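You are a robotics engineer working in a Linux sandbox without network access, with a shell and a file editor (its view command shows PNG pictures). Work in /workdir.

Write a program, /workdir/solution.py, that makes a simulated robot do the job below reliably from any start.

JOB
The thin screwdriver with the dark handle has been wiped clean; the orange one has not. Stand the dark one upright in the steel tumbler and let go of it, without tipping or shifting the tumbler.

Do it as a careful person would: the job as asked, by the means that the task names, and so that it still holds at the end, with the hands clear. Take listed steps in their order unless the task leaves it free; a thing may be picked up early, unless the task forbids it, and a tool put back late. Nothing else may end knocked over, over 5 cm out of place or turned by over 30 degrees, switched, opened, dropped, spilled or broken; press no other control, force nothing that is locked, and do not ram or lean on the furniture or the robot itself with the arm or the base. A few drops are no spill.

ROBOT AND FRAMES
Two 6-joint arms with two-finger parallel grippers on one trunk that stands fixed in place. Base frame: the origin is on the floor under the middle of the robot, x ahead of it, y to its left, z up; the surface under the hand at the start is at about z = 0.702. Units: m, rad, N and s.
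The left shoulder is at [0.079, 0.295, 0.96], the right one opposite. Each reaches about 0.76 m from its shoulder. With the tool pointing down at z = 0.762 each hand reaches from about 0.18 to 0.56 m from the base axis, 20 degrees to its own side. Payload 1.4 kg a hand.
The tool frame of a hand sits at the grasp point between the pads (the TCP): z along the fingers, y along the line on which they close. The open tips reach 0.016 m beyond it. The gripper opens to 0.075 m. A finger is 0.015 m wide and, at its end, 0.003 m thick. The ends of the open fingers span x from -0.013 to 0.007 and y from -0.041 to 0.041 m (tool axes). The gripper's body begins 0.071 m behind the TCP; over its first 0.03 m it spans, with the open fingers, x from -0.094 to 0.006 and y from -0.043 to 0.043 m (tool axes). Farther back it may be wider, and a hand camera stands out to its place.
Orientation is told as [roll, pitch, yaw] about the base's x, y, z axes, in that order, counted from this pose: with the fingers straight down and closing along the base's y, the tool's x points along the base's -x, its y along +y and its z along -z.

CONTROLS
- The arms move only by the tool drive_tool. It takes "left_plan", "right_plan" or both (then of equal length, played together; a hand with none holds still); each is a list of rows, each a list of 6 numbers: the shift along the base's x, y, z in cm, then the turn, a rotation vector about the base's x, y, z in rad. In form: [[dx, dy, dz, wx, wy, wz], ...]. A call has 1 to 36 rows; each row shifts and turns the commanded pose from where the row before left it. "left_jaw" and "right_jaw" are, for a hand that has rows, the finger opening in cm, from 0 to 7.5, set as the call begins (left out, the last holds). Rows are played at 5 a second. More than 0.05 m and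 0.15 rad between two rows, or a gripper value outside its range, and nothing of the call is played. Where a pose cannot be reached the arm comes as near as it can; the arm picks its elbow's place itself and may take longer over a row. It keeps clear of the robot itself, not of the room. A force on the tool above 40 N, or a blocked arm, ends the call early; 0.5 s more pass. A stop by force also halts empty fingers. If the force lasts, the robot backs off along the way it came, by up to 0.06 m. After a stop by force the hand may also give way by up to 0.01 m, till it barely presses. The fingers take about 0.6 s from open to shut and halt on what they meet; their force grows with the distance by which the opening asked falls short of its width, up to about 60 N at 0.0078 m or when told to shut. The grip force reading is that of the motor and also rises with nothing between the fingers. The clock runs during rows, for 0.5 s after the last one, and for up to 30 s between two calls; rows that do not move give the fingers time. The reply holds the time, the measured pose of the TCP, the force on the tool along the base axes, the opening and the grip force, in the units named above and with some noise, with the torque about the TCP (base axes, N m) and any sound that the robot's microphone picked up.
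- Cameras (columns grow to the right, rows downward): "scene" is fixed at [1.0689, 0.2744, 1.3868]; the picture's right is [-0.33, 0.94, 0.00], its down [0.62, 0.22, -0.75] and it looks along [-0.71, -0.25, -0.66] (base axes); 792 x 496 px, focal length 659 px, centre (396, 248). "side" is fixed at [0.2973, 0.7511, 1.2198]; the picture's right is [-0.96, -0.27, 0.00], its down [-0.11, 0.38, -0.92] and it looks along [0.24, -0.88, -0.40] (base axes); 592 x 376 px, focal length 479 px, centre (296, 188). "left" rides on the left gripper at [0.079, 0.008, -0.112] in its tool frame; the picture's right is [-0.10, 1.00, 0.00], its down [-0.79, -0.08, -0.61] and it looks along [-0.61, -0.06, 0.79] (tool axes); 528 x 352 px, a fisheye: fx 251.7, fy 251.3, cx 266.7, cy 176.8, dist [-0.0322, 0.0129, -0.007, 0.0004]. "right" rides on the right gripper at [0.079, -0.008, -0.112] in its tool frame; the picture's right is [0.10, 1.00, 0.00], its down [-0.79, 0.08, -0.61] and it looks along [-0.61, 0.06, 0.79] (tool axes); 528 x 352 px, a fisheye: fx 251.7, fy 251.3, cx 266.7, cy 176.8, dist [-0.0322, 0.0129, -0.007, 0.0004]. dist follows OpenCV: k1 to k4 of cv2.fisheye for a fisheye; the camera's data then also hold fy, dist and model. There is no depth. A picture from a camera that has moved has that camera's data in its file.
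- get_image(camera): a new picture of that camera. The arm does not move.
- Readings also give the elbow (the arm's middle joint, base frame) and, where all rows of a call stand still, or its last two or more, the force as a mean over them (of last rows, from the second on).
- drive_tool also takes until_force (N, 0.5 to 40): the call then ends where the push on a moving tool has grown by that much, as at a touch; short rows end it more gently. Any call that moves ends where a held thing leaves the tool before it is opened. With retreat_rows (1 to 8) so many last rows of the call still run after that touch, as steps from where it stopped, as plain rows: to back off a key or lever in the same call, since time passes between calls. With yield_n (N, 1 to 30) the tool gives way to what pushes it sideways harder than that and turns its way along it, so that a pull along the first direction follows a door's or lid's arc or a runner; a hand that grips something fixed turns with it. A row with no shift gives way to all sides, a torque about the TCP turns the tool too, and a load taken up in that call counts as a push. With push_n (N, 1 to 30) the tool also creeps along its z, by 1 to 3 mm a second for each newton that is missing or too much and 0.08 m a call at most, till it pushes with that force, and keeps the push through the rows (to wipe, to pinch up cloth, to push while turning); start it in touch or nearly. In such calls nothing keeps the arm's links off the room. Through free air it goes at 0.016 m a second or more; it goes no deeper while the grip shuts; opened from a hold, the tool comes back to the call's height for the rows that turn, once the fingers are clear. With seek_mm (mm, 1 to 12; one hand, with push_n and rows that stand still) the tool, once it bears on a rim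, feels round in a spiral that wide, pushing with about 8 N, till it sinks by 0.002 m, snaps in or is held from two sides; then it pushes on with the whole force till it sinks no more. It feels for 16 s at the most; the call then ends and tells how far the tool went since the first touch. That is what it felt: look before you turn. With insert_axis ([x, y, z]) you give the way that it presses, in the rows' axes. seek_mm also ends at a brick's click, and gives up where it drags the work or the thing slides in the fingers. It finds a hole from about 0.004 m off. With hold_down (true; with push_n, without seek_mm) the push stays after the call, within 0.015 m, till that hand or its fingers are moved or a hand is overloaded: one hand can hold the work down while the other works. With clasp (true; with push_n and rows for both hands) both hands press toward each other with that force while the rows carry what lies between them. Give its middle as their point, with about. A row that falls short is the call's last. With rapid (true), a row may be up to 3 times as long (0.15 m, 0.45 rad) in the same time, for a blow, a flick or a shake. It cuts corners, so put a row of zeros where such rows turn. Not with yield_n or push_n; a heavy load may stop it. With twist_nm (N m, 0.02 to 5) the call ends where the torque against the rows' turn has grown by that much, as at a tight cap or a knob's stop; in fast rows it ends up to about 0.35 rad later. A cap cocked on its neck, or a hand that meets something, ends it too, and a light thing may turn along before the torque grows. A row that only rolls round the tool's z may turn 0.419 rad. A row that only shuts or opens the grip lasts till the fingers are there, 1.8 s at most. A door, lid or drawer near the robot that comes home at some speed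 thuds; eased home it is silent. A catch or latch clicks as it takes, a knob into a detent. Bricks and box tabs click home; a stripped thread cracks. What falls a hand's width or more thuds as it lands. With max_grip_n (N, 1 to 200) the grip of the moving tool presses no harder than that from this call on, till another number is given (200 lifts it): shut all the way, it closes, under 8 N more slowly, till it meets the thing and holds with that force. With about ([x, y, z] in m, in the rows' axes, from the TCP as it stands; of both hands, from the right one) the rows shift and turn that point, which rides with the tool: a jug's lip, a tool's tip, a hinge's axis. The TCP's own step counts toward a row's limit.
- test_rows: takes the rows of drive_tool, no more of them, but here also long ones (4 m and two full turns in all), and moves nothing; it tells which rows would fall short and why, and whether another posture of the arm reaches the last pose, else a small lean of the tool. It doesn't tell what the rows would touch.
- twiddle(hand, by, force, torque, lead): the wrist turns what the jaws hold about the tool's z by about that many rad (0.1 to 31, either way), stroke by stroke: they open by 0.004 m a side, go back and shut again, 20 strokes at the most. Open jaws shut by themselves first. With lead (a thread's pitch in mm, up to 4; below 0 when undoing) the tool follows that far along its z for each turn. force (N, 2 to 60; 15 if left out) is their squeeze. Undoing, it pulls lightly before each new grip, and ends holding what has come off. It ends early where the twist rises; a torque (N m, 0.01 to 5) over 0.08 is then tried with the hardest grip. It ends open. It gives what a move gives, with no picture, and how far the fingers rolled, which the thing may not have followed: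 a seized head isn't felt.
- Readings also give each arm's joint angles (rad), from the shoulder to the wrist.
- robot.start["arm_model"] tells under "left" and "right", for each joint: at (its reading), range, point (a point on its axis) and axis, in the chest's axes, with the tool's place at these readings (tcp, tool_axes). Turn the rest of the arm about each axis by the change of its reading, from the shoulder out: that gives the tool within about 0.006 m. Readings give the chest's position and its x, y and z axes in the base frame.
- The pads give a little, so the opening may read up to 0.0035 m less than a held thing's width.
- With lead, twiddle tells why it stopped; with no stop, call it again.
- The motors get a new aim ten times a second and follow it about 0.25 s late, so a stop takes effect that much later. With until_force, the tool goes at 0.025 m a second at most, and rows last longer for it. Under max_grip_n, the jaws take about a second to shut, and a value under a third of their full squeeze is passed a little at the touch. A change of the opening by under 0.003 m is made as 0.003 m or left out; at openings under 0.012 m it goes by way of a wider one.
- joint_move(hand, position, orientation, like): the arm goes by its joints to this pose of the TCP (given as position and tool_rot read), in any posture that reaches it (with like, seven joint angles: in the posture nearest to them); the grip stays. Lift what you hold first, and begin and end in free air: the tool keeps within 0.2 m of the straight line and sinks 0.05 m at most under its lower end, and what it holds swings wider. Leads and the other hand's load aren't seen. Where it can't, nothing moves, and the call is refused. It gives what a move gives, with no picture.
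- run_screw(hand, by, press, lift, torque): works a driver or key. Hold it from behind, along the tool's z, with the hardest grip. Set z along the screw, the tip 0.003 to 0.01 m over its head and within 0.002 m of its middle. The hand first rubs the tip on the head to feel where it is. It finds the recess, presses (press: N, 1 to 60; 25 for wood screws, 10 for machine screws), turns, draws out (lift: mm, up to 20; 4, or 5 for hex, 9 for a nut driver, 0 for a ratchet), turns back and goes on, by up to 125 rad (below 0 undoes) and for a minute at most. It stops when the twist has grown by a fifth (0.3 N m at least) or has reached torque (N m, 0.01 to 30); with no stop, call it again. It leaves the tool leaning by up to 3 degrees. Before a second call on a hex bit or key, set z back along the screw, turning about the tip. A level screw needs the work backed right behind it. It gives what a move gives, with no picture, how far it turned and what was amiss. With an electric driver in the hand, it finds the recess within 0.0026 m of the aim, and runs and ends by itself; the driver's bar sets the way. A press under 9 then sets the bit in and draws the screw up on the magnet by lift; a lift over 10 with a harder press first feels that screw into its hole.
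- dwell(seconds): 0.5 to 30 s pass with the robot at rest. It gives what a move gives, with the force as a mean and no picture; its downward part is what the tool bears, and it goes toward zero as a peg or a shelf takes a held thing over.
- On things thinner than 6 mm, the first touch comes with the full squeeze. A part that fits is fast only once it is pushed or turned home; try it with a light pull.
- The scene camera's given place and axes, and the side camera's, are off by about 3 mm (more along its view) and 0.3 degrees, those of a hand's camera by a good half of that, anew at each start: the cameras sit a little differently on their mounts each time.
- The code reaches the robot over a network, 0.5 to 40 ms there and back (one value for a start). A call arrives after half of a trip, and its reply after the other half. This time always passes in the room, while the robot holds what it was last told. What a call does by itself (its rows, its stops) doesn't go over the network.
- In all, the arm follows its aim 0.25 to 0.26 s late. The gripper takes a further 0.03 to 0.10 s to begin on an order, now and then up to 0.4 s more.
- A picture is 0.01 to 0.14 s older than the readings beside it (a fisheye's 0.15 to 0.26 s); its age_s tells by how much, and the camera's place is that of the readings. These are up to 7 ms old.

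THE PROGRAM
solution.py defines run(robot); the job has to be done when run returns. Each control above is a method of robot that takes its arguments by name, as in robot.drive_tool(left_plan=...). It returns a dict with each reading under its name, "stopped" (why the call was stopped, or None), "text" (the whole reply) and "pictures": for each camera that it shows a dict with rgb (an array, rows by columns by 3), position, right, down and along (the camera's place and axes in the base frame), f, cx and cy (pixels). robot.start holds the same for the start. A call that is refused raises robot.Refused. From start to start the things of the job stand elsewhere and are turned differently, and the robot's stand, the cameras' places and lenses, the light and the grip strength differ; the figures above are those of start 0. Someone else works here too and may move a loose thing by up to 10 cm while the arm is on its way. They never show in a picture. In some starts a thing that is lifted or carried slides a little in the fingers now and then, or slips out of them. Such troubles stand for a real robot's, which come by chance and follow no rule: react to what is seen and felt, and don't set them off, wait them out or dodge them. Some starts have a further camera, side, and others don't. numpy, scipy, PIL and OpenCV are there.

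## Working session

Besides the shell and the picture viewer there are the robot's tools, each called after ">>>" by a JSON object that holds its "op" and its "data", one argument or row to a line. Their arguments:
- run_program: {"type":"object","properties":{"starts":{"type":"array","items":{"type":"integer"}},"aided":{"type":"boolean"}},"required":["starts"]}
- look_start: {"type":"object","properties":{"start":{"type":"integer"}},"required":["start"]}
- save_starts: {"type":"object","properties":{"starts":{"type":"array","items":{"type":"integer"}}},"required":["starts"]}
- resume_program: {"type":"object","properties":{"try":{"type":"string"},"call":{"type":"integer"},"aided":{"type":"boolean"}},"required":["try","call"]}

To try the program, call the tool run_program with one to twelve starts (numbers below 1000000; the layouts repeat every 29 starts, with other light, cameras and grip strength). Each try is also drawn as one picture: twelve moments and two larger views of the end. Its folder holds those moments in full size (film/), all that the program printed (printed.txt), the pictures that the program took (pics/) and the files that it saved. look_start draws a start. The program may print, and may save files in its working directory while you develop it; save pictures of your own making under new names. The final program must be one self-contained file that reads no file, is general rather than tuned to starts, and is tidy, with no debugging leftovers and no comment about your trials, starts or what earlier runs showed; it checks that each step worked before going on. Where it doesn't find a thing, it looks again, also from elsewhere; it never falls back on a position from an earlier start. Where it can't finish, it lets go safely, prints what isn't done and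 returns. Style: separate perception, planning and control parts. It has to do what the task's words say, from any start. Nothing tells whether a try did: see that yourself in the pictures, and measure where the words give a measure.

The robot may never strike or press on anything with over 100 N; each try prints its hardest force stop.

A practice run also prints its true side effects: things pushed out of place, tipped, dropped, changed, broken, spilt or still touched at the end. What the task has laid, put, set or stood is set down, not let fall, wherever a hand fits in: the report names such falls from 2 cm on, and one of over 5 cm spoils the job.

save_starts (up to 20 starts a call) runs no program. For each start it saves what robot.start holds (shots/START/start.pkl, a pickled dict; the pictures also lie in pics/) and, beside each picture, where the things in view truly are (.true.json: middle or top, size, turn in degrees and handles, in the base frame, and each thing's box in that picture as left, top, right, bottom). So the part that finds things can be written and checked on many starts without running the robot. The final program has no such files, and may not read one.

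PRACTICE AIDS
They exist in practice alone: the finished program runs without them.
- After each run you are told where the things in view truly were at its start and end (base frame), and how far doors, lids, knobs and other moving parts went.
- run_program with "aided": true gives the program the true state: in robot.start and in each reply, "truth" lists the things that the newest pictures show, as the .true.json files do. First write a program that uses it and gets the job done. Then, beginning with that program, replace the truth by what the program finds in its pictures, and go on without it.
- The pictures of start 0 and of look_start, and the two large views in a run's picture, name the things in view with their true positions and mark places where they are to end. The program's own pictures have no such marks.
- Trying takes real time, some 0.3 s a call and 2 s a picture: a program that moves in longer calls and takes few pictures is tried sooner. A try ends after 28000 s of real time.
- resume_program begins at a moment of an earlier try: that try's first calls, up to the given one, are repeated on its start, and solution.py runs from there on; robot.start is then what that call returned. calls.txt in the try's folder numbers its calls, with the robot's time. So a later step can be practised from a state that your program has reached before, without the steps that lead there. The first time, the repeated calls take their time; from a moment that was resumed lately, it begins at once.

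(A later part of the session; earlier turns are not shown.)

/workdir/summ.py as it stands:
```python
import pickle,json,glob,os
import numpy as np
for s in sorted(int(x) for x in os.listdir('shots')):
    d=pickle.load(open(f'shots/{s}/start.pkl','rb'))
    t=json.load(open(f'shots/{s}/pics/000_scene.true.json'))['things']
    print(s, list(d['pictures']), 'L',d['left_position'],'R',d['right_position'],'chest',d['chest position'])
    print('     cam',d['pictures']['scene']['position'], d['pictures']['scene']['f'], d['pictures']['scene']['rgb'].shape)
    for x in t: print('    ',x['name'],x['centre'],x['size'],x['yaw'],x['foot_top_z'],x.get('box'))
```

```bash
cd /workdir; cat shots/1/pics/000_scene.true.json; echo; sed -i "s/for x in t: print.*/for x in t: print('    ',{k:v for k,v in x.items()})/" summ.py; python3 summ.py | sed "s/'//g; s/name: //; s/foot_top_z/ftz/; s/tilt: 0, //"
```

```text
{"time_s": 0.0, "things": [{"name": "thin screwdriver", "centre": [0.566, -0.183, 0.709], "size": [0.14, 0.016, 0.014], "yaw": -160.0, "tilt": 0, "foot_top_z": [0.702, 0.715], "box": [479, 296, 508, 352]}, {"name": "steel tumbler", "centre": [0.658, -0.003, 0.752], "size": [0.08, 0.078, 0.1], "yaw": 24.0, "tilt": 0, "foot_top_z": [0.702, 0.802], "box": [418, 200, 465, 270]}, {"name": "folded quilt", "centre": [0.265, -0.759, 0.797], "corners": [[0.296, -1.074, 0.789], [0.586, -0.788, 0.796], [0.234, -0.444, 0.8], [-0.05, -0.725, 0.789]], "top_z": 0.81, "own_corners": [[-0.05, -0.725, 0.789], [-0.048, -0.727, 0.805], [0.296, -1.074, 0.801], [0.296, -1.074, 0.789]], "lies_open": 0.5}, {"name": "folded bedspread", "centre": [0.264, -0.756, 0.769], "size": [0.443, 0.535, 0.032], "yaw": -135.0, "tilt": 0, "foot_top_z": [0.754, 0.785]}, {"name": "short screwdriver", "centre": [0.53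, 0.049, 0.711], "size": [0.114, 0.021, 0.018], "yaw": -135.0, "tilt": 0, "foot_top_z": [0.702, 0.72], "box": [363, 253, 375, 295]}, {"name": "folded blanket", "centre": [0.261, -0.742, 0.728], "size": [0.464, 0.547, 0.052], "yaw": -135.0, "tilt": 0, "foot_top_z": [0.702, 0.754]}]}
0 [scene, right, left, side] L [0.3227, 0.2275, 0.9939] R [0.2658, -0.0634, 0.9933] chest [0.0001, -0.0001, 0.96]
     cam [1.0689 0.2744 1.3868] 659.4 (496, 792, 3)
     {thin screwdriver, centre: [0.535, 0.166, 0.709], size: [0.14, 0.016, 0.014], yaw: 41.0, ftz: [0.702, 0.715], box: [431, 332, 483, 415]}
     {steel tumbler, centre: [0.74, 0.034, 0.752], size: [0.08, 0.078, 0.1], yaw: 122.0, ftz: [0.702, 0.802], box: [244, 398, 325, 496]}
1 [scene, right, left, side] L [0.2628, 0.0771, 0.994] R [0.2346, -0.4851, 1.0318] chest [-0.0001, -0.0001, 0.9598]
     cam [-0.1419 -0.6265  1.3759] 681.4 (496, 792, 3)
     {thin screwdriver, centre: [0.566, -0.183, 0.709], size: [0.14, 0.016, 0.014], yaw: -160.0, ftz: [0.702, 0.715], box: [479, 296, 508, 352]}
     {steel tumbler, centre: [0.658, -0.003, 0.752], size: [0.08, 0.078, 0.1], yaw: 24.0, ftz: [0.702, 0.802], box: [418, 200, 465, 270]}
     {folded quilt, centre: [0.265, -0.759, 0.797], corners: [[0.296, -1.074, 0.789], [0.586, -0.788, 0.796], [0.234, -0.444, 0.8], [-0.05, -0.725, 0.789]], top_z: 0.81, own_corners: [[-0.05, -0.725, 0.789], [-0.048, -0.727, 0.805], [0.296, -1.074, 0.801], [0.296, -1.074, 0.789]], lies_open: 0.5}
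     {folded bedspread, centre: [0.264, -0.756, 0.769], size: [0.443, 0.535, 0.032], yaw: -135.0, ftz: [0.754, 0.785]}
     {short screwdriver, centre: [0.53, 0.049, 0.711], size: [0.114, 0.021, 0.018], yaw: -135.0, ftz: [0.702, 0.72], box: [363, 253, 375, 295]}
     {folded blanket, centre: [0.261, -0.742, 0.728], size: [0.464, 0.547, 0.052], yaw: -135.0, ftz: [0.702, 0.754]}
2 [scene, right, left, side] L [0.2656, 0.067, 0.9936] R [0.3274, -0.2199, 0.9936] chest [-0.0, -0.0001, 0.96]
     cam [1.2214 0.2352 1.6244] 681.4 (496, 792, 3)
     {thin screwdriver, centre: [0.322, -0.133, 0.709], size: [0.14, 0.016, 0.014], yaw: 99.0, ftz: [0.702, 0.715], box: [328, 260, 399, 272]}
     {steel tumbler, centre: [0.64, -0.023, 0.752], size: [0.08, 0.078, 0.1], yaw: 166.0, ftz: [0.702, 0.802], box: [328, 355, 382, 434]}
     {short screwdriver, centre: [0.463, -0.018, 0.711], size: [0.114, 0.021, 0.018], yaw: -135.0, ftz: [0.702, 0.72], box: [382, 312, 414, 357]}
     {large screwdriver, centre: [0.747, -0.372, 0.955], size: [0.227, 0.029, 0.025], yaw: 51.0, ftz: [0.942, 0.967], box: [53, 250, 106, 352]}
3 [scene, right, left, side] L [0.2619, 0.0801, 0.994] R [0.314, -0.1123, 0.9941] chest [-0.0001, -0.0001, 0.9599]
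     cam [1.0802 0.2072 1.2727] 681.4 (496, 792, 3)
     {thin screwdriver, centre: [0.545, -0.042, 0.709], size: [0.14, 0.016, 0.014], yaw: -27.0, ftz: [0.702, 0.715], box: [354, 371, 398, 401]}
     {steel tumbler, centre: [0.662, -0.014, 0.752], size: [0.08, 0.078, 0.1], yaw: 162.0, ftz: [0.702, 0.802], box: [286, 389, 371, 496]}
4 [scene, right, left, side] L [0.3152, 0.1128, 0.9935] R [0.3567, -0.2256, 0.9937] chest [0.0001, -0.0001, 0.96]
     cam [0.1656 0.8879 1.4722] 681.4 (496, 792, 3)
     {thin screwdriver, centre: [0.599, -0.203, 0.709], size: [0.14, 0.016, 0.014], yaw: -32.0, ftz: [0.702, 0.715], box: [375, 303, 418, 335]}
     {steel tumbler, centre: [0.732, 0.036, 0.752], size: [0.08, 0.078, 0.1], yaw: -44.0, ftz: [0.702, 0.802], box: [251, 315, 298, 385]}
     {large screwdriver, centre: [0.711, -0.407, 0.955], size: [0.227, 0.029, 0.025], yaw: 51.0, ftz: [0.942, 0.967], box: [337, 151, 416, 174]}
     {short screwdriver, centre: [0.626, 0.023, 0.711], size: [0.114, 0.021, 0.018], yaw: -135.0, ftz: [0.702, 0.72], box: [303, 370, 363, 391]}
     {studded bracket, centre: [0.761, -0.393, 0.956], size: [0.054, 0.033, 0.028], yaw: -132.0, ftz: [0.942, 0.97], box: [343, 153, 372, 173]}
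5 [scene, right, left, side] L [0.2733, 0.0135, 0.9945] R [0.3003, -0.2525, 1.0164] chest [0.0, -0.0001, 0.9599]
     cam [0.9009 0.1155 1.3822] 681.4 (496, 792, 3)
     {thin screwdriver, centre: [0.338, -0.178, 0.709], size: [0.14, 0.016, 0.014], yaw: 133.0, ftz: [0.702, 0.715], box: [287, 284, 387, 319]}
     {steel tumbler, centre: [0.561, -0.081, 0.752], size: [0.08, 0.078, 0.1], yaw: 48.0, ftz: [0.702, 0.802], box: [291, 383, 372, 496]}
     {short screwdriver, centre: [0.495, 0.085, 0.711], size: [0.114, 0.021, 0.018], yaw: -135.0, ftz: [0.702, 0.72], box: [476, 419, 536, 496]}
     {large screwdriver, centre: [0.711, -0.336, 0.955], size: [0.227, 0.029, 0.025], yaw: 51.0, ftz: [0.942, 0.967]}
6 [scene, right, left, side] L [0.305, 0.1352, 0.9957] R [0.3037, -0.1351, 0.9939] chest [-0.0001, 0.0, 0.96]
     cam [0.9379 0.3933 1.3219] 681.4 (496, 792, 3)
     {thin screwdriver, centre: [0.509, -0.087, 0.709], size: [0.14, 0.016, 0.014], yaw: 95.0, ftz: [0.702, 0.715], box: [243, 318, 332, 362]}
     {steel tumbler, centre: [0.619, 0.103, 0.752], size: [0.08, 0.078, 0.1], yaw: -143.0, ftz: [0.702, 0.802], box: [302, 386, 386, 496]}
     {short screwdriver, centre: [0.484, 0.074, 0.711], size: [0.114, 0.021, 0.018], yaw: -135.0, ftz: [0.702, 0.72], box: [392, 349, 417, 423]}
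     {large screwdriver, centre: [0.711, -0.336, 0.955], size: [0.227, 0.029, 0.025], yaw: 51.0, ftz: [0.942, 0.967]}
7 [scene, right, left, side] L [0.2713, 0.033, 0.9942] R [0.3343, -0.2943, 0.9935] chest [-0.0, 0.0001, 0.96]
     cam [0.9422 0.3777 1.292 ] 681.4 (496, 792, 3)
     {thin screwdriver, centre: [0.447, -0.29, 0.709], size: [0.14, 0.016, 0.014], yaw: 36.0, ftz: [0.702, 0.715], box: [264, 238, 292, 296]}
     {steel tumbler, centre: [0.664, -0.012, 0.752], size: [0.08, 0.078, 0.1], yaw: 15.0, ftz: [0.702, 0.802], box: [242, 367, 326, 492]}
     {short screwdriver, centre: [0.519, -0.033, 0.711], size: [0.114, 0.021, 0.018], yaw: -135.0, ftz: [0.702, 0.72], box: [364, 342, 383, 413]}
     {large screwdriver, centre: [0.782, -0.407, 0.955], size: [0.227, 0.029, 0.025], yaw: 51.0, ftz: [0.942, 0.967]}
8 [scene, right, left, side] L [0.2856, 0.1744, 1.0151] R [0.2626, -0.0772, 0.9935] chest [0.0, 0.0001, 0.96]
     cam [1.332  0.502  1.6255] 681.4 (496, 792, 3)
     {thin screwdriver, centre: [0.475, 0.081, 0.709], size: [0.14, 0.016, 0.014], yaw: -114.0, ftz: [0.702, 0.715], box: [384, 266, 431, 307]}
     {steel tumbler, centre: [0.8, 0.12, 0.752], size: [0.08, 0.078, 0.1], yaw: -58.0, ftz: [0.702, 0.802], box: [307, 361, 360, 439]}
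9 [scene, right, left, side] L [0.2731, 0.0104, 0.9947] R [0.296, -0.2603, 0.9931] chest [-0.0, -0.0002, 0.9601]
     cam [0.9446 0.2784 1.3168] 681.4 (496, 792, 3)
     {thin screwdriver, centre: [0.415, -0.297, 0.709], size: [0.14, 0.016, 0.014], yaw: 83.0, ftz: [0.702, 0.715], box: [243, 252, 310, 296]}
     {steel tumbler, centre: [0.602, -0.02, 0.752], size: [0.08, 0.078, 0.1], yaw: -145.0, ftz: [0.702, 0.802], box: [303, 369, 385, 489]}
     {short screwdriver, centre: [0.473, -0.008, 0.711], size: [0.114, 0.021, 0.018], yaw: -135.0, ftz: [0.702, 0.72], box: [413, 352, 442, 426]}
     {large screwdriver, centre: [0.711, -0.407, 0.955], size: [0.227, 0.029, 0.025], yaw: 51.0, ftz: [0.942, 0.967]}
10 [scene, right, left, side] L [0.3041, 0.1378, 0.9938] R [0.3053, -0.1443, 0.9967] chest [0.0, -0.0, 0.9602]
     cam [0.7422 0.4177 1.5229] 681.4 (496, 792, 3)
     {thin screwdriver, centre: [0.599, -0.051, 0.709], size: [0.14, 0.016, 0.014], yaw: -25.0, ftz: [0.702, 0.715], box: [254, 281, 356, 297]}
     {steel tumbler, centre: [0.712, 0.053, 0.752], size: [0.08, 0.078, 0.1], yaw: 141.0, ftz: [0.702, 0.802], box: [216, 330, 293, 421]}
11 [scene, right, left, side] L [0.2607, 0.0776, 0.994] R [0.303, -0.1418, 1.0226] chest [0.0001, 0.0001, 0.9597]
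     cam [0.885  0.353  1.4634] 600.9 (496, 792, 3)
     {thin screwdriver, centre: [0.371, -0.154, 0.709], size: [0.14, 0.016, 0.014], yaw: -80.0, ftz: [0.702, 0.715], box: [329, 219, 399, 252]}
     {steel tumbler, centre: [0.703, 0.044, 0.752], size: [0.08, 0.078, 0.1], yaw: -68.0, ftz: [0.702, 0.802], box: [261, 383, 331, 474]}
     {short screwdriver, centre: [0.529, 0.119, 0.711], size: [0.114, 0.021, 0.018], yaw: -135.0, ftz: [0.702, 0.72], box: [424, 353, 443, 427]}
     {large screwdriver, centre: [0.711, -0.336, 0.955], size: [0.227, 0.029, 0.025], yaw: 51.0, ftz: [0.942, 0.967], box: [49, 123, 92, 240]}
12 [scene, right, left, side] L [0.2729, 0.0187, 0.9946] R [0.2973, -0.2581, 0.9931] chest [0.0001, -0.0, 0.9599]
     cam [0.9979 0.1058 1.3025] 681.4 (496, 792, 3)
     {thin screwdriver, centre: [0.43, -0.166, 0.709], size: [0.14, 0.016, 0.014], yaw: 27.0, ftz: [0.702, 0.715], box: [328, 323, 343, 391]}
     {steel tumbler, centre: [0.597, -0.103, 0.752], size: [0.08, 0.078, 0.1], yaw: 38.0, ftz: [0.702, 0.802], box: [282, 389, 366, 496]}
     {short screwdriver, centre: [0.497, 0.016, 0.711], size: [0.114, 0.021, 0.018], yaw: -135.0, ftz: [0.702, 0.72], box: [441, 402, 500, 479]}
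     {large screwdriver, centre: [0.711, -0.407, 0.955], size: [0.227, 0.029, 0.025], yaw: 51.0, ftz: [0.942, 0.967]}
13 [scene, right, left, side] L [0.2691, 0.0522, 0.994] R [0.3011, -0.2537, 0.9935] chest [0.0001, 0.0, 0.96]
     cam [ 0.1319 -0.6575  1.3181] 547.3 (496, 792, 3)
     {thin screwdriver, centre: [0.438, -0.217, 0.709], size: [0.14, 0.016, 0.014], yaw: -164.0, ftz: [0.702, 0.715], box: [400, 376, 468, 434]}
     {steel tumbler, centre: [0.723, -0.057, 0.752], size: [0.08, 0.078, 0.1], yaw: 0.0, ftz: [0.702, 0.802], box: [501, 232, 551, 301]}
     {short screwdriver, centre: [0.559, 0.007, 0.711], size: [0.114, 0.021, 0.018], yaw: -135.0, ftz: [0.702, 0.72], box: [418, 273, 438, 313]}
14 [scene, right, left, side] L [0.3344, 0.2123, 0.9936] R [0.3149, -0.1122, 0.994] chest [0.0, -0.0, 0.96]
     cam [1.0401 0.1617 1.4386] 678.0 (496, 792, 3)
     {thin screwdriver, centre: [0.511, 0.068, 0.709], size: [0.14, 0.016, 0.014], yaw: -175.0, ftz: [0.702, 0.715], box: [379, 291, 394, 378]}
     {steel tumbler, centre: [0.723, 0.038, 0.752], size: [0.08, 0.078, 0.1], yaw: 117.0, ftz: [0.702, 0.802], box: [286, 406, 365, 496]}
     {short screwdriver, centre: [0.617, 0.207, 0.711], size: [0.114, 0.021, 0.018], yaw: -135.0, ftz: [0.702, 0.72], box: [458, 384, 525, 456]}
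     {large screwdriver, centre: [0.676, -0.372, 0.955], size: [0.227, 0.029, 0.025], yaw: 51.0, ftz: [0.942, 0.967]}
15 [scene, right, left, side] L [0.2722, 0.002, 0.9951] R [0.3143, -0.2382, 0.9938] chest [-0.0, 0.0001, 0.9602]
     cam [1.0008 0.2362 1.3019] 681.4 (496, 792, 3)
     {thin screwdriver, centre: [0.411, -0.27, 0.709], size: [0.14, 0.016, 0.014], yaw: -164.0, ftz: [0.702, 0.715], box: [266, 272, 308, 334]}
     {steel tumbler, centre: [0.606, -0.06, 0.752], size: [0.08, 0.078, 0.1], yaw: -10.0, ftz: [0.702, 0.802], box: [290, 367, 371, 487]}
     {short screwdriver, centre: [0.428, -0.053, 0.711], size: [0.114, 0.021, 0.018], yaw: -135.0, ftz: [0.702, 0.72], box: [406, 331, 438, 394]}
     {large screwdriver, centre: [0.711, -0.407, 0.955], size: [0.227, 0.029, 0.025], yaw: 51.0, ftz: [0.942, 0.967]}
16 [scene, right, left, side] L [0.309, 0.13, 0.9939] R [0.2729, -0.447, 0.9918] chest [0.0, -0.0, 0.96]
     cam [1.1613 0.0984 1.3612] 618.0 (496, 792, 3)
     {thin screwdriver, centre: [0.411, -0.018, 0.709], size: [0.14, 0.016, 0.014], yaw: -88.0, ftz: [0.702, 0.715], box: [410, 271, 496, 289]}
     {steel tumbler, centre: [0.753, 0.074, 0.752], size: [0.08, 0.078, 0.1], yaw: 104.0, ftz: [0.702, 0.802], box: [441, 399, 516, 496]}
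     {folded quilt, centre: [0.23, -0.794, 0.797], corners: [[0.261, -1.109, 0.789], [0.55, -0.823, 0.796], [0.199, -0.48, 0.8], [-0.085, -0.76, 0.789]], top_z: 0.81, own_corners: [[-0.085, -0.76, 0.789], [-0.084, -0.763, 0.805], [0.261, -1.109, 0.801], [0.261, -1.109, 0.789]], lies_open: 0.5, box: [0, 61, 244, 182]}
     {folded bedspread, centre: [0.229, -0.792, 0.769], size: [0.443, 0.535, 0.032], yaw: -135.0, ftz: [0.754, 0.785], box: [198, 96, 258, 163]}
     {large screwdriver, centre: [0.711, -0.407, 0.955], size: [0.227, 0.029, 0.025], yaw: 51.0, ftz: [0.942, 0.967], box: [41, 174, 105, 272]}
     {folded blanket, centre: [0.226, -0.777, 0.728], size: [0.464, 0.547, 0.052], yaw: -135.0, ftz: [0.702, 0.754], box: [204, 81, 271, 188]}
     {short screwdriver, centre: [0.608, 0.127, 0.711], size: [0.114, 0.021, 0.018], yaw: -135.0, ftz: [0.702, 0.72], box: [504, 362, 563, 425]}
17 [scene, right, left, side] L [0.2698, 0.049, 0.994] R [0.2831, -0.2748, 0.993] chest [-0.0001, 0.0001, 0.9601]
     cam [ 0.1952 -0.7939  1.7677] 681.4 (496, 792, 3)
     {thin screwdriver, centre: [0.51, -0.208, 0.709], size: [0.14, 0.016, 0.014], yaw: -62.0, ftz: [0.702, 0.715], box: [433, 318, 493, 366]}
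     {steel tumbler, centre: [0.571, -0.124, 0.752], size: [0.08, 0.078, 0.1], yaw: -68.0, ftz: [0.702, 0.802], box: [458, 250, 504, 314]}
     {short screwdriver, centre: [0.558, 0.077, 0.711], size: [0.114, 0.021, 0.018], yaw: -135.0, ftz: [0.702, 0.72], box: [422, 227, 437, 242]}
18 [scene, right, left, side] L [0.2724, 0.0303, 0.9947] R [0.2753, -0.2815, 0.993] chest [0.0003, -0.0, 0.96]
     cam [0.9061 0.1825 1.3194] 681.4 (496, 792, 3)
     {thin screwdriver, centre: [0.292, -0.167, 0.709], size: [0.14, 0.016, 0.014], yaw: -177.0, ftz: [0.702, 0.715], box: [343, 281, 391, 345]}
     {steel tumbler, centre: [0.549, -0.115, 0.752], size: [0.08, 0.078, 0.1], yaw: -120.0, ftz: [0.702, 0.802], box: [246, 377, 329, 496]}
     {short screwdriver, centre: [0.493, 0.012, 0.711], size: [0.114, 0.021, 0.018], yaw: -135.0, ftz: [0.702, 0.72], box: [408, 430, 447, 496]}
19 [scene, right, left, side] L [0.26, 0.0887, 0.9933] R [0.2849, -0.1744, 0.9937] chest [0.0, 0.0001, 0.96]
     cam [ 1.0621 -0.1088  1.4474] 631.8 (496, 792, 3)
     {thin screwdriver, centre: [0.515, -0.104, 0.709], size: [0.14, 0.016, 0.014], yaw: -101.0, ftz: [0.702, 0.715], box: [316, 318, 412, 331]}
     {steel tumbler, centre: [0.744, -0.031, 0.752], size: [0.08, 0.078, 0.1], yaw: 8.0, ftz: [0.702, 0.802], box: [404, 401, 477, 496]}
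20 [scene, right, left, side] L [0.2669, 0.0618, 0.9941] R [0.265, -0.2022, 1.034] chest [0.0, 0.0, 0.96]
     cam [0.9938 0.2762 1.3277] 621.7 (496, 792, 3)
     {thin screwdriver, centre: [0.435, -0.197, 0.709], size: [0.14, 0.016, 0.014], yaw: 108.0, ftz: [0.702, 0.715], box: [262, 289, 351, 306]}
     {steel tumbler, centre: [0.647, 0.04, 0.752], size: [0.08, 0.078, 0.1], yaw: -68.0, ftz: [0.702, 0.802], box: [324, 391, 401, 496]}
     {short screwdriver, centre: [0.518, 0.037, 0.711], size: [0.114, 0.021, 0.018], yaw: -135.0, ftz: [0.702, 0.72], box: [404, 363, 436, 432]}
21 [scene, right, left, side] L [0.2591, 0.0882, 0.9937] R [0.2586, -0.0917, 1.0288] chest [0.0001, -0.0001, 0.9599]
     cam [0.8187 0.3445 1.5559] 642.3 (496, 792, 3)
     {thin screwdriver, centre: [0.495, -0.056, 0.709], size: [0.14, 0.016, 0.014], yaw: 95.0, ftz: [0.702, 0.715], box: [368, 228, 434, 287]}
     {steel tumbler, centre: [0.734, 0.081, 0.752], size: [0.08, 0.078, 0.1], yaw: 154.0, ftz: [0.702, 0.802], box: [284, 368, 352, 450]}
     {short screwdriver, centre: [0.552, 0.238, 0.711], size: [0.114, 0.021, 0.018], yaw: -135.0, ftz: [0.702, 0.72], box: [499, 387, 515, 474]}
22 [scene, right, left, side] L [0.2707, 0.0252, 0.995] R [0.3268, -0.2209, 0.9936] chest [-0.0, 0.0, 0.96]
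     cam [ 0.8404 -0.062   1.5233] 681.4 (496, 792, 3)
     {thin screwdriver, centre: [0.417, -0.082, 0.709], size: [0.14, 0.016, 0.014], yaw: 114.0, ftz: [0.702, 0.715], box: [389, 308, 491, 335]}
     {steel tumbler, centre: [0.605, -0.168, 0.752], size: [0.08, 0.078, 0.1], yaw: -53.0, ftz: [0.702, 0.802], box: [304, 385, 377, 476]}
     {short screwdriver, centre: [0.503, 0.022, 0.711], size: [0.114, 0.021, 0.018], yaw: -135.0, ftz: [0.702, 0.72], box: [483, 358, 545, 431]}
     {large screwdriver, centre: [0.711, -0.407, 0.955], size: [0.227, 0.029, 0.025], yaw: 51.0, ftz: [0.942, 0.967], box: [0, 345, 73, 496]}
23 [scene, right, left, side] L [0.31, 0.1198, 0.9939] R [0.297, -0.1498, 0.9931] chest [-0.0, 0.0001, 0.96]
     cam [1.0051 0.4794 1.3047] 670.3 (496, 792, 3)
     {thin screwdriver, centre: [0.669, -0.095, 0.709], size: [0.14, 0.016, 0.014], yaw: 49.0, ftz: [0.702, 0.715], box: [244, 311, 259, 388]}
     {steel tumbler, centre: [0.75, 0.082, 0.752], size: [0.08, 0.078, 0.1], yaw: -172.0, ftz: [0.702, 0.802], box: [240, 374, 323, 495]}
24 [scene, right, left, side] L [0.272, -0.0003, 0.9949] R [0.3148, -0.2957, 0.9935] chest [0.0002, 0.0, 0.9602]
     cam [0.8973 0.0893 1.4884] 653.7 (496, 792, 3)
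     {thin screwdriver, centre: [0.3, -0.224, 0.709], size: [0.14, 0.016, 0.014], yaw: 176.0, ftz: [0.702, 0.715], box: [374, 212, 423, 271]}
     {steel tumbler, centre: [0.671, -0.176, 0.752], size: [0.08, 0.078, 0.1], yaw: -129.0, ftz: [0.702, 0.802], box: [249, 390, 323, 485]}
     {short screwdriver, centre: [0.508, -0.044, 0.711], size: [0.114, 0.021, 0.018], yaw: -135.0, ftz: [0.702, 0.72], box: [434, 358, 469, 434]}
     {large screwdriver, centre: [0.747, -0.442, 0.955], size: [0.227, 0.029, 0.025], yaw: 51.0, ftz: [0.942, 0.967], box: [0, 222, 16, 390]}
25 [scene, right, left, side] L [0.3012, 0.1432, 0.9939] R [0.2592, -0.0877, 0.9935] chest [-0.0001, -0.0002, 0.9601]
     cam [0.7842 0.4421 1.4639] 681.4 (496, 792, 3)
     {thin screwdriver, centre: [0.476, 0.026, 0.709], size: [0.14, 0.016, 0.014], yaw: 54.0, ftz: [0.702, 0.715], box: [404, 290, 416, 379]}
     {steel tumbler, centre: [0.701, 0.004, 0.752], size: [0.08, 0.078, 0.1], yaw: 92.0, ftz: [0.702, 0.802], box: [199, 336, 278, 435]}
     {short screwdriver, centre: [0.573, 0.163, 0.711], size: [0.114, 0.021, 0.018], yaw: -135.0, ftz: [0.702, 0.72], box: [393, 408, 418, 496]}
26 [scene, right, left, side] L [0.2967, 0.1547, 0.9935] R [0.2735, -0.4463, 0.9913] chest [-0.0, 0.0, 0.9601]
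     cam [0.8489 0.2815 1.6173] 646.8 (496, 792, 3)
     {thin screwdriver, centre: [0.526, -0.03, 0.709], size: [0.14, 0.016, 0.014], yaw: -20.0, ftz: [0.702, 0.715], box: [324, 252, 401, 299]}
     {steel tumbler, centre: [0.711, 0.114, 0.752], size: [0.08, 0.078, 0.1], yaw: 68.0, ftz: [0.702, 0.802], box: [327, 379, 390, 453]}
     {folded quilt, centre: [0.265, -0.759, 0.797], corners: [[0.296, -1.074, 0.789], [0.586, -0.788, 0.796], [0.234, -0.444, 0.8], [-0.05, -0.725, 0.789]], top_z: 0.81, own_corners: [[-0.05, -0.725, 0.789], [-0.048, -0.727, 0.805], [0.296, -1.074, 0.801], [0.296, -1.074, 0.789]], lies_open: 0.5, box: [0, 0, 282, 48]}
     {folded bedspread, centre: [0.264, -0.756, 0.769], size: [0.443, 0.535, 0.032], yaw: -135.0, ftz: [0.754, 0.785], box: [6, 0, 300, 70]}
     {folded blanket, centre: [0.261, -0.742, 0.728], size: [0.464, 0.547, 0.052], yaw: -135.0, ftz: [0.702, 0.754], box: [15, 0, 311, 83]}
     {large screwdriver, centre: [0.747, -0.372, 0.955], size: [0.227, 0.029, 0.025], yaw: 51.0, ftz: [0.942, 0.967], box: [20, 100, 45, 241]}
27 [scene, right, left, side] L [0.3102, 0.1227, 0.9939] R [0.2603, -0.0848, 0.9935] chest [0.0001, -0.0002, 0.96]
     cam [0.9659 0.1204 1.3666] 681.4 (496, 792, 3)
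     {thin screwdriver, centre: [0.43, -0.037, 0.709], size: [0.14, 0.016, 0.014], yaw: -58.0, ftz: [0.702, 0.715], box: [295, 348, 403, 386]}
     {steel tumbler, centre: [0.576, 0.047, 0.752], size: [0.08, 0.078, 0.1], yaw: 128.0, ftz: [0.702, 0.802], box: [355, 400, 437, 496]}
     {short screwdriver, centre: [0.504, 0.094, 0.711], size: [0.114, 0.021, 0.018], yaw: -135.0, ftz: [0.702, 0.72], box: [418, 400, 485, 474]}
28 [scene, right, left, side] L [0.2724, -0.012, 0.9952] R [0.2949, -0.4575, 0.9931] chest [0.0001, 0.0002, 0.96]
     cam [0.7897 0.139  1.318 ] 681.4 (496, 792, 3)
     {thin screwdriver, centre: [0.278, -0.268, 0.709], size: [0.14, 0.016, 0.014], yaw: 65.0, ftz: [0.702, 0.715], box: [309, 296, 365, 361]}
     {steel tumbler, centre: [0.46, -0.196, 0.752], size: [0.08, 0.078, 0.1], yaw: -64.0, ftz: [0.702, 0.802], box: [241, 363, 324, 482]}
     {short screwdriver, centre: [0.421, 0.011, 0.711], size: [0.114, 0.021, 0.018], yaw: -135.0, ftz: [0.702, 0.72], box: [463, 466, 477, 496]}
     {large screwdriver, centre: [0.676, -0.372, 0.955], size: [0.227, 0.029, 0.025], yaw: 51.0, ftz: [0.942, 0.967]}
     {folded quilt, centre: [0.195, -0.759, 0.797], corners: [[0.225, -1.074, 0.789], [0.515, -0.788, 0.796], [0.163, -0.444, 0.8], [-0.12, -0.725, 0.789]], top_z: 0.81, own_corners: [[-0.12, -0.725, 0.789], [-0.119, -0.727, 0.805], [0.225, -1.074, 0.801], [0.225, -1.074, 0.789]], lies_open: 0.5, box: [0, 78, 280, 231]}
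     {folded bedspread, centre: [0.193, -0.756, 0.769], size: [0.443, 0.535, 0.032], yaw: -135.0, ftz: [0.754, 0.785], box: [1, 90, 301, 235]}
     {folded blanket, centre: [0.19, -0.742, 0.728], size: [0.464, 0.547, 0.052], yaw: -135.0, ftz: [0.702, 0.754], box: [163, 101, 314, 272]}
     {tape roll, centre: [0.698, -0.513, 0.966], size: [0.085, 0.085, 0.048], yaw: -135.0, ftz: [0.942, 0.99]}
     {leaflet, centre: [0.726, -0.456, 0.942], corners: [[0.788, -0.5, 0.942], [0.801, -0.441, 0.942], [0.664, -0.412, 0.942], [0.651, -0.471, 0.942]], top_z: 0.943, own_corners: [[0.801, -0.441, 0.942], [0.664, -0.412, 0.942], [0.651, -0.471, 0.942], [0.788, -0.5, 0.942]], lies_open: 1.0}
     {studded bracket, centre: [0.726, -0.358, 0.956], size: [0.054, 0.033, 0.028], yaw: -132.0, ftz: [0.942, 0.97]}
     {studded bracket, centre: [0.736, -0.466, 0.956], size: [0.054, 0.033, 0.028], yaw: -41.0, ftz: [0.942, 0.97]}
29 [scene, right, left, side] L [0.2373, 0.4895, 0.9914] R [0.2657, -0.0644, 0.9933] chest [0.0002, -0.0002, 0.9601]
     cam [ 0.7948 -0.2934  1.5641] 681.4 (496, 792, 3)
     {thin screwdriver, centre: [0.535, 0.166, 0.709], size: [0.14, 0.016, 0.014], yaw: 41.0, ftz: [0.702, 0.715], box: [377, 247, 471, 263]}
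     {steel tumbler, centre: [0.74, 0.034, 0.752], size: [0.08, 0.078, 0.1], yaw: 122.0, ftz: [0.702, 0.802], box: [476, 342, 548, 429]}
30 [scene, right, left, side] L [0.2635, 0.0735, 0.9939] R [0.2374, -0.4888, 0.9948] chest [-0.0001, 0.0, 0.96]
     cam [0.7141 0.3446 1.5198] 681.4 (496, 792, 3)
     {thin screwdriver, centre: [0.566, -0.183, 0.709], size: [0.14, 0.016, 0.014], yaw: -160.0, ftz: [0.702, 0.715], box: [232, 226, 299, 297]}
     {steel tumbler, centre: [0.658, -0.003, 0.752], size: [0.08, 0.078, 0.1], yaw: 24.0, ftz: [0.702, 0.802], box: [226, 333, 302, 423]}
     {folded quilt, centre: [0.266, -0.759, 0.797], corners: [[0.296, -1.074, 0.789], [0.586, -0.788, 0.796], [0.234, -0.444, 0.8], [-0.049, -0.725, 0.789]], top_z: 0.81, own_corners: [[-0.049, -0.725, 0.789], [-0.048, -0.727, 0.805], [0.296, -1.074, 0.801], [0.296, -1.074, 0.789]], lies_open: 0.5, box: [131, 0, 368, 26]}
     {folded bedspread, centre: [0.264, -0.756, 0.769], size: [0.443, 0.535, 0.032], yaw: -135.0, ftz: [0.754, 0.785], box: [77, 0, 386, 44]}
     {folded blanket, centre: [0.261, -0.742, 0.728], size: [0.464, 0.547, 0.052], yaw: -135.0, ftz: [0.702, 0.754], box: [82, 0, 399, 77]}
     {short screwdriver, centre: [0.53, 0.05, 0.711], size: [0.114, 0.021, 0.018], yaw: -135.0, ftz: [0.702, 0.72], box: [365, 332, 389, 415]}
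31 [scene, right, left, side] L [0.2611, 0.0784, 0.9938] R [0.2835, -0.1762, 0.9934] chest [-0.0, 0.0, 0.9601]
     cam [0.4292 0.5568 1.3856] 681.4 (496, 792, 3)
     {thin screwdriver, centre: [0.322, -0.133, 0.709], size: [0.14, 0.016, 0.014], yaw: 99.0, ftz: [0.702, 0.715], box: [435, 301, 467, 372]}
     {steel tumbler, centre: [0.64, -0.023, 0.752], size: [0.08, 0.078, 0.1], yaw: 166.0, ftz: [0.702, 0.802], box: [164, 329, 240, 430]}
     {short screwdriver, centre: [0.463, -0.018, 0.711], size: [0.114, 0.021, 0.018], yaw: -135.0, ftz: [0.702, 0.72], box: [316, 376, 382, 433]}
32 [scene, right, left, side] L [0.2566, 0.0956, 1.0212] R [0.301, -0.1505, 0.997] chest [0.0001, -0.0001, 0.9602]
     cam [ 0.9755 -0.1566  1.4357] 638.7 (496, 792, 3)
     {thin screwdriver, centre: [0.545, -0.042, 0.709], size: [0.14, 0.016, 0.014], yaw: -27.0, ftz: [0.702, 0.715], box: [394, 348, 424, 441]}
     {steel tumbler, centre: [0.662, -0.014, 0.752], size: [0.08, 0.078, 0.1], yaw: 162.0, ftz: [0.702, 0.802], box: [423, 401, 498, 496]}
33 [scene, right, left, side] L [0.2673, 0.0594, 0.994] R [0.2423, -0.4845, 0.991] chest [-0.0001, -0.0001, 0.9599]
     cam [ 0.0655 -0.5071  1.6021] 681.4 (496, 792, 3)
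     {thin screwdriver, centre: [0.599, -0.203, 0.709], size: [0.14, 0.016, 0.014], yaw: -32.0, ftz: [0.702, 0.715], box: [485, 399, 574, 417]}
     {steel tumbler, centre: [0.732, 0.036, 0.752], size: [0.08, 0.078, 0.1], yaw: -44.0, ftz: [0.702, 0.802], box: [458, 225, 505, 295]}
     {folded quilt, centre: [0.23, -0.794, 0.797], corners: [[0.261, -1.109, 0.789], [0.55, -0.823, 0.796], [0.199, -0.48, 0.8], [-0.085, -0.76, 0.789]], top_z: 0.81, own_corners: [[-0.085, -0.76, 0.789], [-0.083, -0.763, 0.805], [0.261, -1.109, 0.801], [0.261, -1.109, 0.789]], lies_open: 0.5}
     {folded bedspread, centre: [0.229, -0.792, 0.769], size: [0.443, 0.535, 0.032], yaw: -135.0, ftz: [0.754, 0.785]}
     {folded blanket, centre: [0.226, -0.777, 0.728], size: [0.464, 0.547, 0.052], yaw: -135.0, ftz: [0.702, 0.754]}
     {large screwdriver, centre: [0.711, -0.407, 0.955], size: [0.227, 0.029, 0.025], yaw: 51.0, ftz: [0.942, 0.967], box: [713, 281, 792, 435]}
34 [scene, right, left, side] L [0.2708, 0.0371, 0.9943] R [0.3026, -0.3046, 0.9931] chest [-0.0001, 0.0001, 0.96]
     cam [ 0.9181 -0.1423  1.4107] 681.4 (496, 792, 3)
     {thin screwdriver, centre: [0.338, -0.178, 0.709], size: [0.14, 0.016, 0.014], yaw: 133.0, ftz: [0.702, 0.715], box: [321, 294, 402, 355]}
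     {steel tumbler, centre: [0.561, -0.08, 0.752], size: [0.08, 0.078, 0.1], yaw: 48.0, ftz: [0.702, 0.802], box: [413, 401, 493, 496]}
     {short screwdriver, centre: [0.495, 0.085, 0.711], size: [0.114, 0.021, 0.018], yaw: -135.0, ftz: [0.702, 0.72], box: [546, 394, 632, 458]}
     {large screwdriver, centre: [0.711, -0.336, 0.955], size: [0.227, 0.029, 0.025], yaw: 51.0, ftz: [0.942, 0.967], box: [5, 420, 116, 496]}
35 [scene, right, left, side] L [0.3099, 0.124, 0.9955] R [0.3153, -0.1098, 0.9941] chest [0.0001, -0.0002, 0.96]
     cam [1.0223 0.6535 1.588 ] 681.4 (496, 792, 3)
     {thin screwdriver, centre: [0.509, -0.088, 0.709], size: [0.14, 0.016, 0.014], yaw: 95.0, ftz: [0.702, 0.715], box: [311, 274, 365, 314]}
     {steel tumbler, centre: [0.619, 0.103, 0.752], size: [0.08, 0.078, 0.1], yaw: -143.0, ftz: [0.702, 0.802], box: [327, 330, 380, 409]}
     {short screwdriver, centre: [0.484, 0.074, 0.711], size: [0.114, 0.021, 0.018], yaw: -135.0, ftz: [0.702, 0.72], box: [399, 312, 412, 363]}
36 [scene, right, left, side] L [0.2716, 0.0167, 0.995] R [0.3199, -0.284, 0.9932] chest [-0.0, -0.0001, 0.96]
     cam [0.9201 0.2599 1.4221] 625.0 (496, 792, 3)
     {thin screwdriver, centre: [0.447, -0.29, 0.709], size: [0.14, 0.016, 0.014], yaw: 36.0, ftz: [0.702, 0.715], box: [272, 218, 287, 282]}
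     {steel tumbler, centre: [0.664, -0.012, 0.752], size: [0.08, 0.078, 0.1], yaw: 15.0, ftz: [0.702, 0.802], box: [285, 376, 358, 477]}
     {short screwdriver, centre: [0.519, -0.032, 0.711], size: [0.114, 0.021, 0.018], yaw: -135.0, ftz: [0.702, 0.72], box: [376, 324, 398, 394]}
37 [scene, right, left, side] L [0.2922, 0.1609, 0.9935] R [0.2587, -0.0896, 0.9936] chest [-0.0, 0.0001, 0.9601]
     cam [1.0531 0.3085 1.4775] 562.0 (496, 792, 3)
     {thin screwdriver, centre: [0.475, 0.081, 0.709], size: [0.14, 0.016, 0.014], yaw: -114.0, ftz: [0.702, 0.715], box: [378, 255, 435, 303]}
     {steel tumbler, centre: [0.8, 0.12, 0.752], size: [0.08, 0.078, 0.1], yaw: -59.0, ftz: [0.702, 0.802], box: [305, 397, 369, 482]}
38 [scene, right, left, side] L [0.2703, 0.0412, 0.9942] R [0.3026, -0.2527, 0.9931] chest [-0.0001, -0.0, 0.96]
     cam [0.9087 0.1121 1.4726] 661.4 (496, 792, 3)
     {thin screwdriver, centre: [0.415, -0.297, 0.709], size: [0.14, 0.016, 0.014], yaw: 83.0, ftz: [0.702, 0.715], box: [240, 250, 317, 292]}
     {steel tumbler, centre: [0.602, -0.02, 0.752], size: [0.08, 0.078, 0.1], yaw: -145.0, ftz: [0.702, 0.802], box: [361, 386, 433, 484]}
     {short screwdriver, centre: [0.473, -0.008, 0.711], size: [0.114, 0.021, 0.018], yaw: -135.0, ftz: [0.702, 0.72], box: [428, 337, 468, 410]}
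     {large screwdriver, centre: [0.711, -0.407, 0.955], size: [0.227, 0.029, 0.025], yaw: 51.0, ftz: [0.942, 0.967], box: [0, 239, 11, 378]}
39 [scene, right, left, side] L [0.2548, 0.0939, 1.017] R [0.2978, -0.1485, 0.9932] chest [-0.0, -0.0001, 0.96]
     cam [0.9483 0.3887 1.4027] 660.5 (496, 792, 3)
     {thin screwdriver, centre: [0.599, -0.051, 0.709], size: [0.14, 0.016, 0.014], yaw: -25.0, ftz: [0.702, 0.715], box: [242, 330, 343, 372]}
     {steel tumbler, centre: [0.712, 0.053, 0.752], size: [0.08, 0.078, 0.1], yaw: 141.0, ftz: [0.702, 0.802], box: [241, 381, 321, 489]}
```

```bash
cd /workdir; mkdir -p view; cat > mont.py <<'E'
import pickle,sys,cv2,numpy as np
cam=sys.argv[1]; ss=[int(x) for x in sys.argv[3:]]
ims=[]
for s in ss:
    d=pickle.load(open(f'shots/{s}/start.pkl','rb'))
    im=d['pictures'][cam]['rgb'][:,:,::-1].copy()
    im=cv2.resize(im,(528,int(im.shape[0]*528/im.shape[1])),interpolation=cv2.INTER_AREA)
    cv2.putText(im,str(s),(5,25),0,0.8,(0,255,0),2); ims.append(im)
while len(ims)%3: ims.append(ims[0]*0)
cv2.imwrite(sys.argv[2],np.vstack([np.hstack(ims[i:i+3]) for i in range(0,len(ims),3)]))
E
python3 mont.py scene view/m1.png 1 2 3 4 5 6 7 8 9 10 11 12; python3 mont.py scene view/m2.png 13 14 15 16 17 18 19 20 21 22 23 24;python3 mont.py side view/m3.png 1 2 3 4 5 6 7 8 9 10 11 12
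```

```text
(no output)
```

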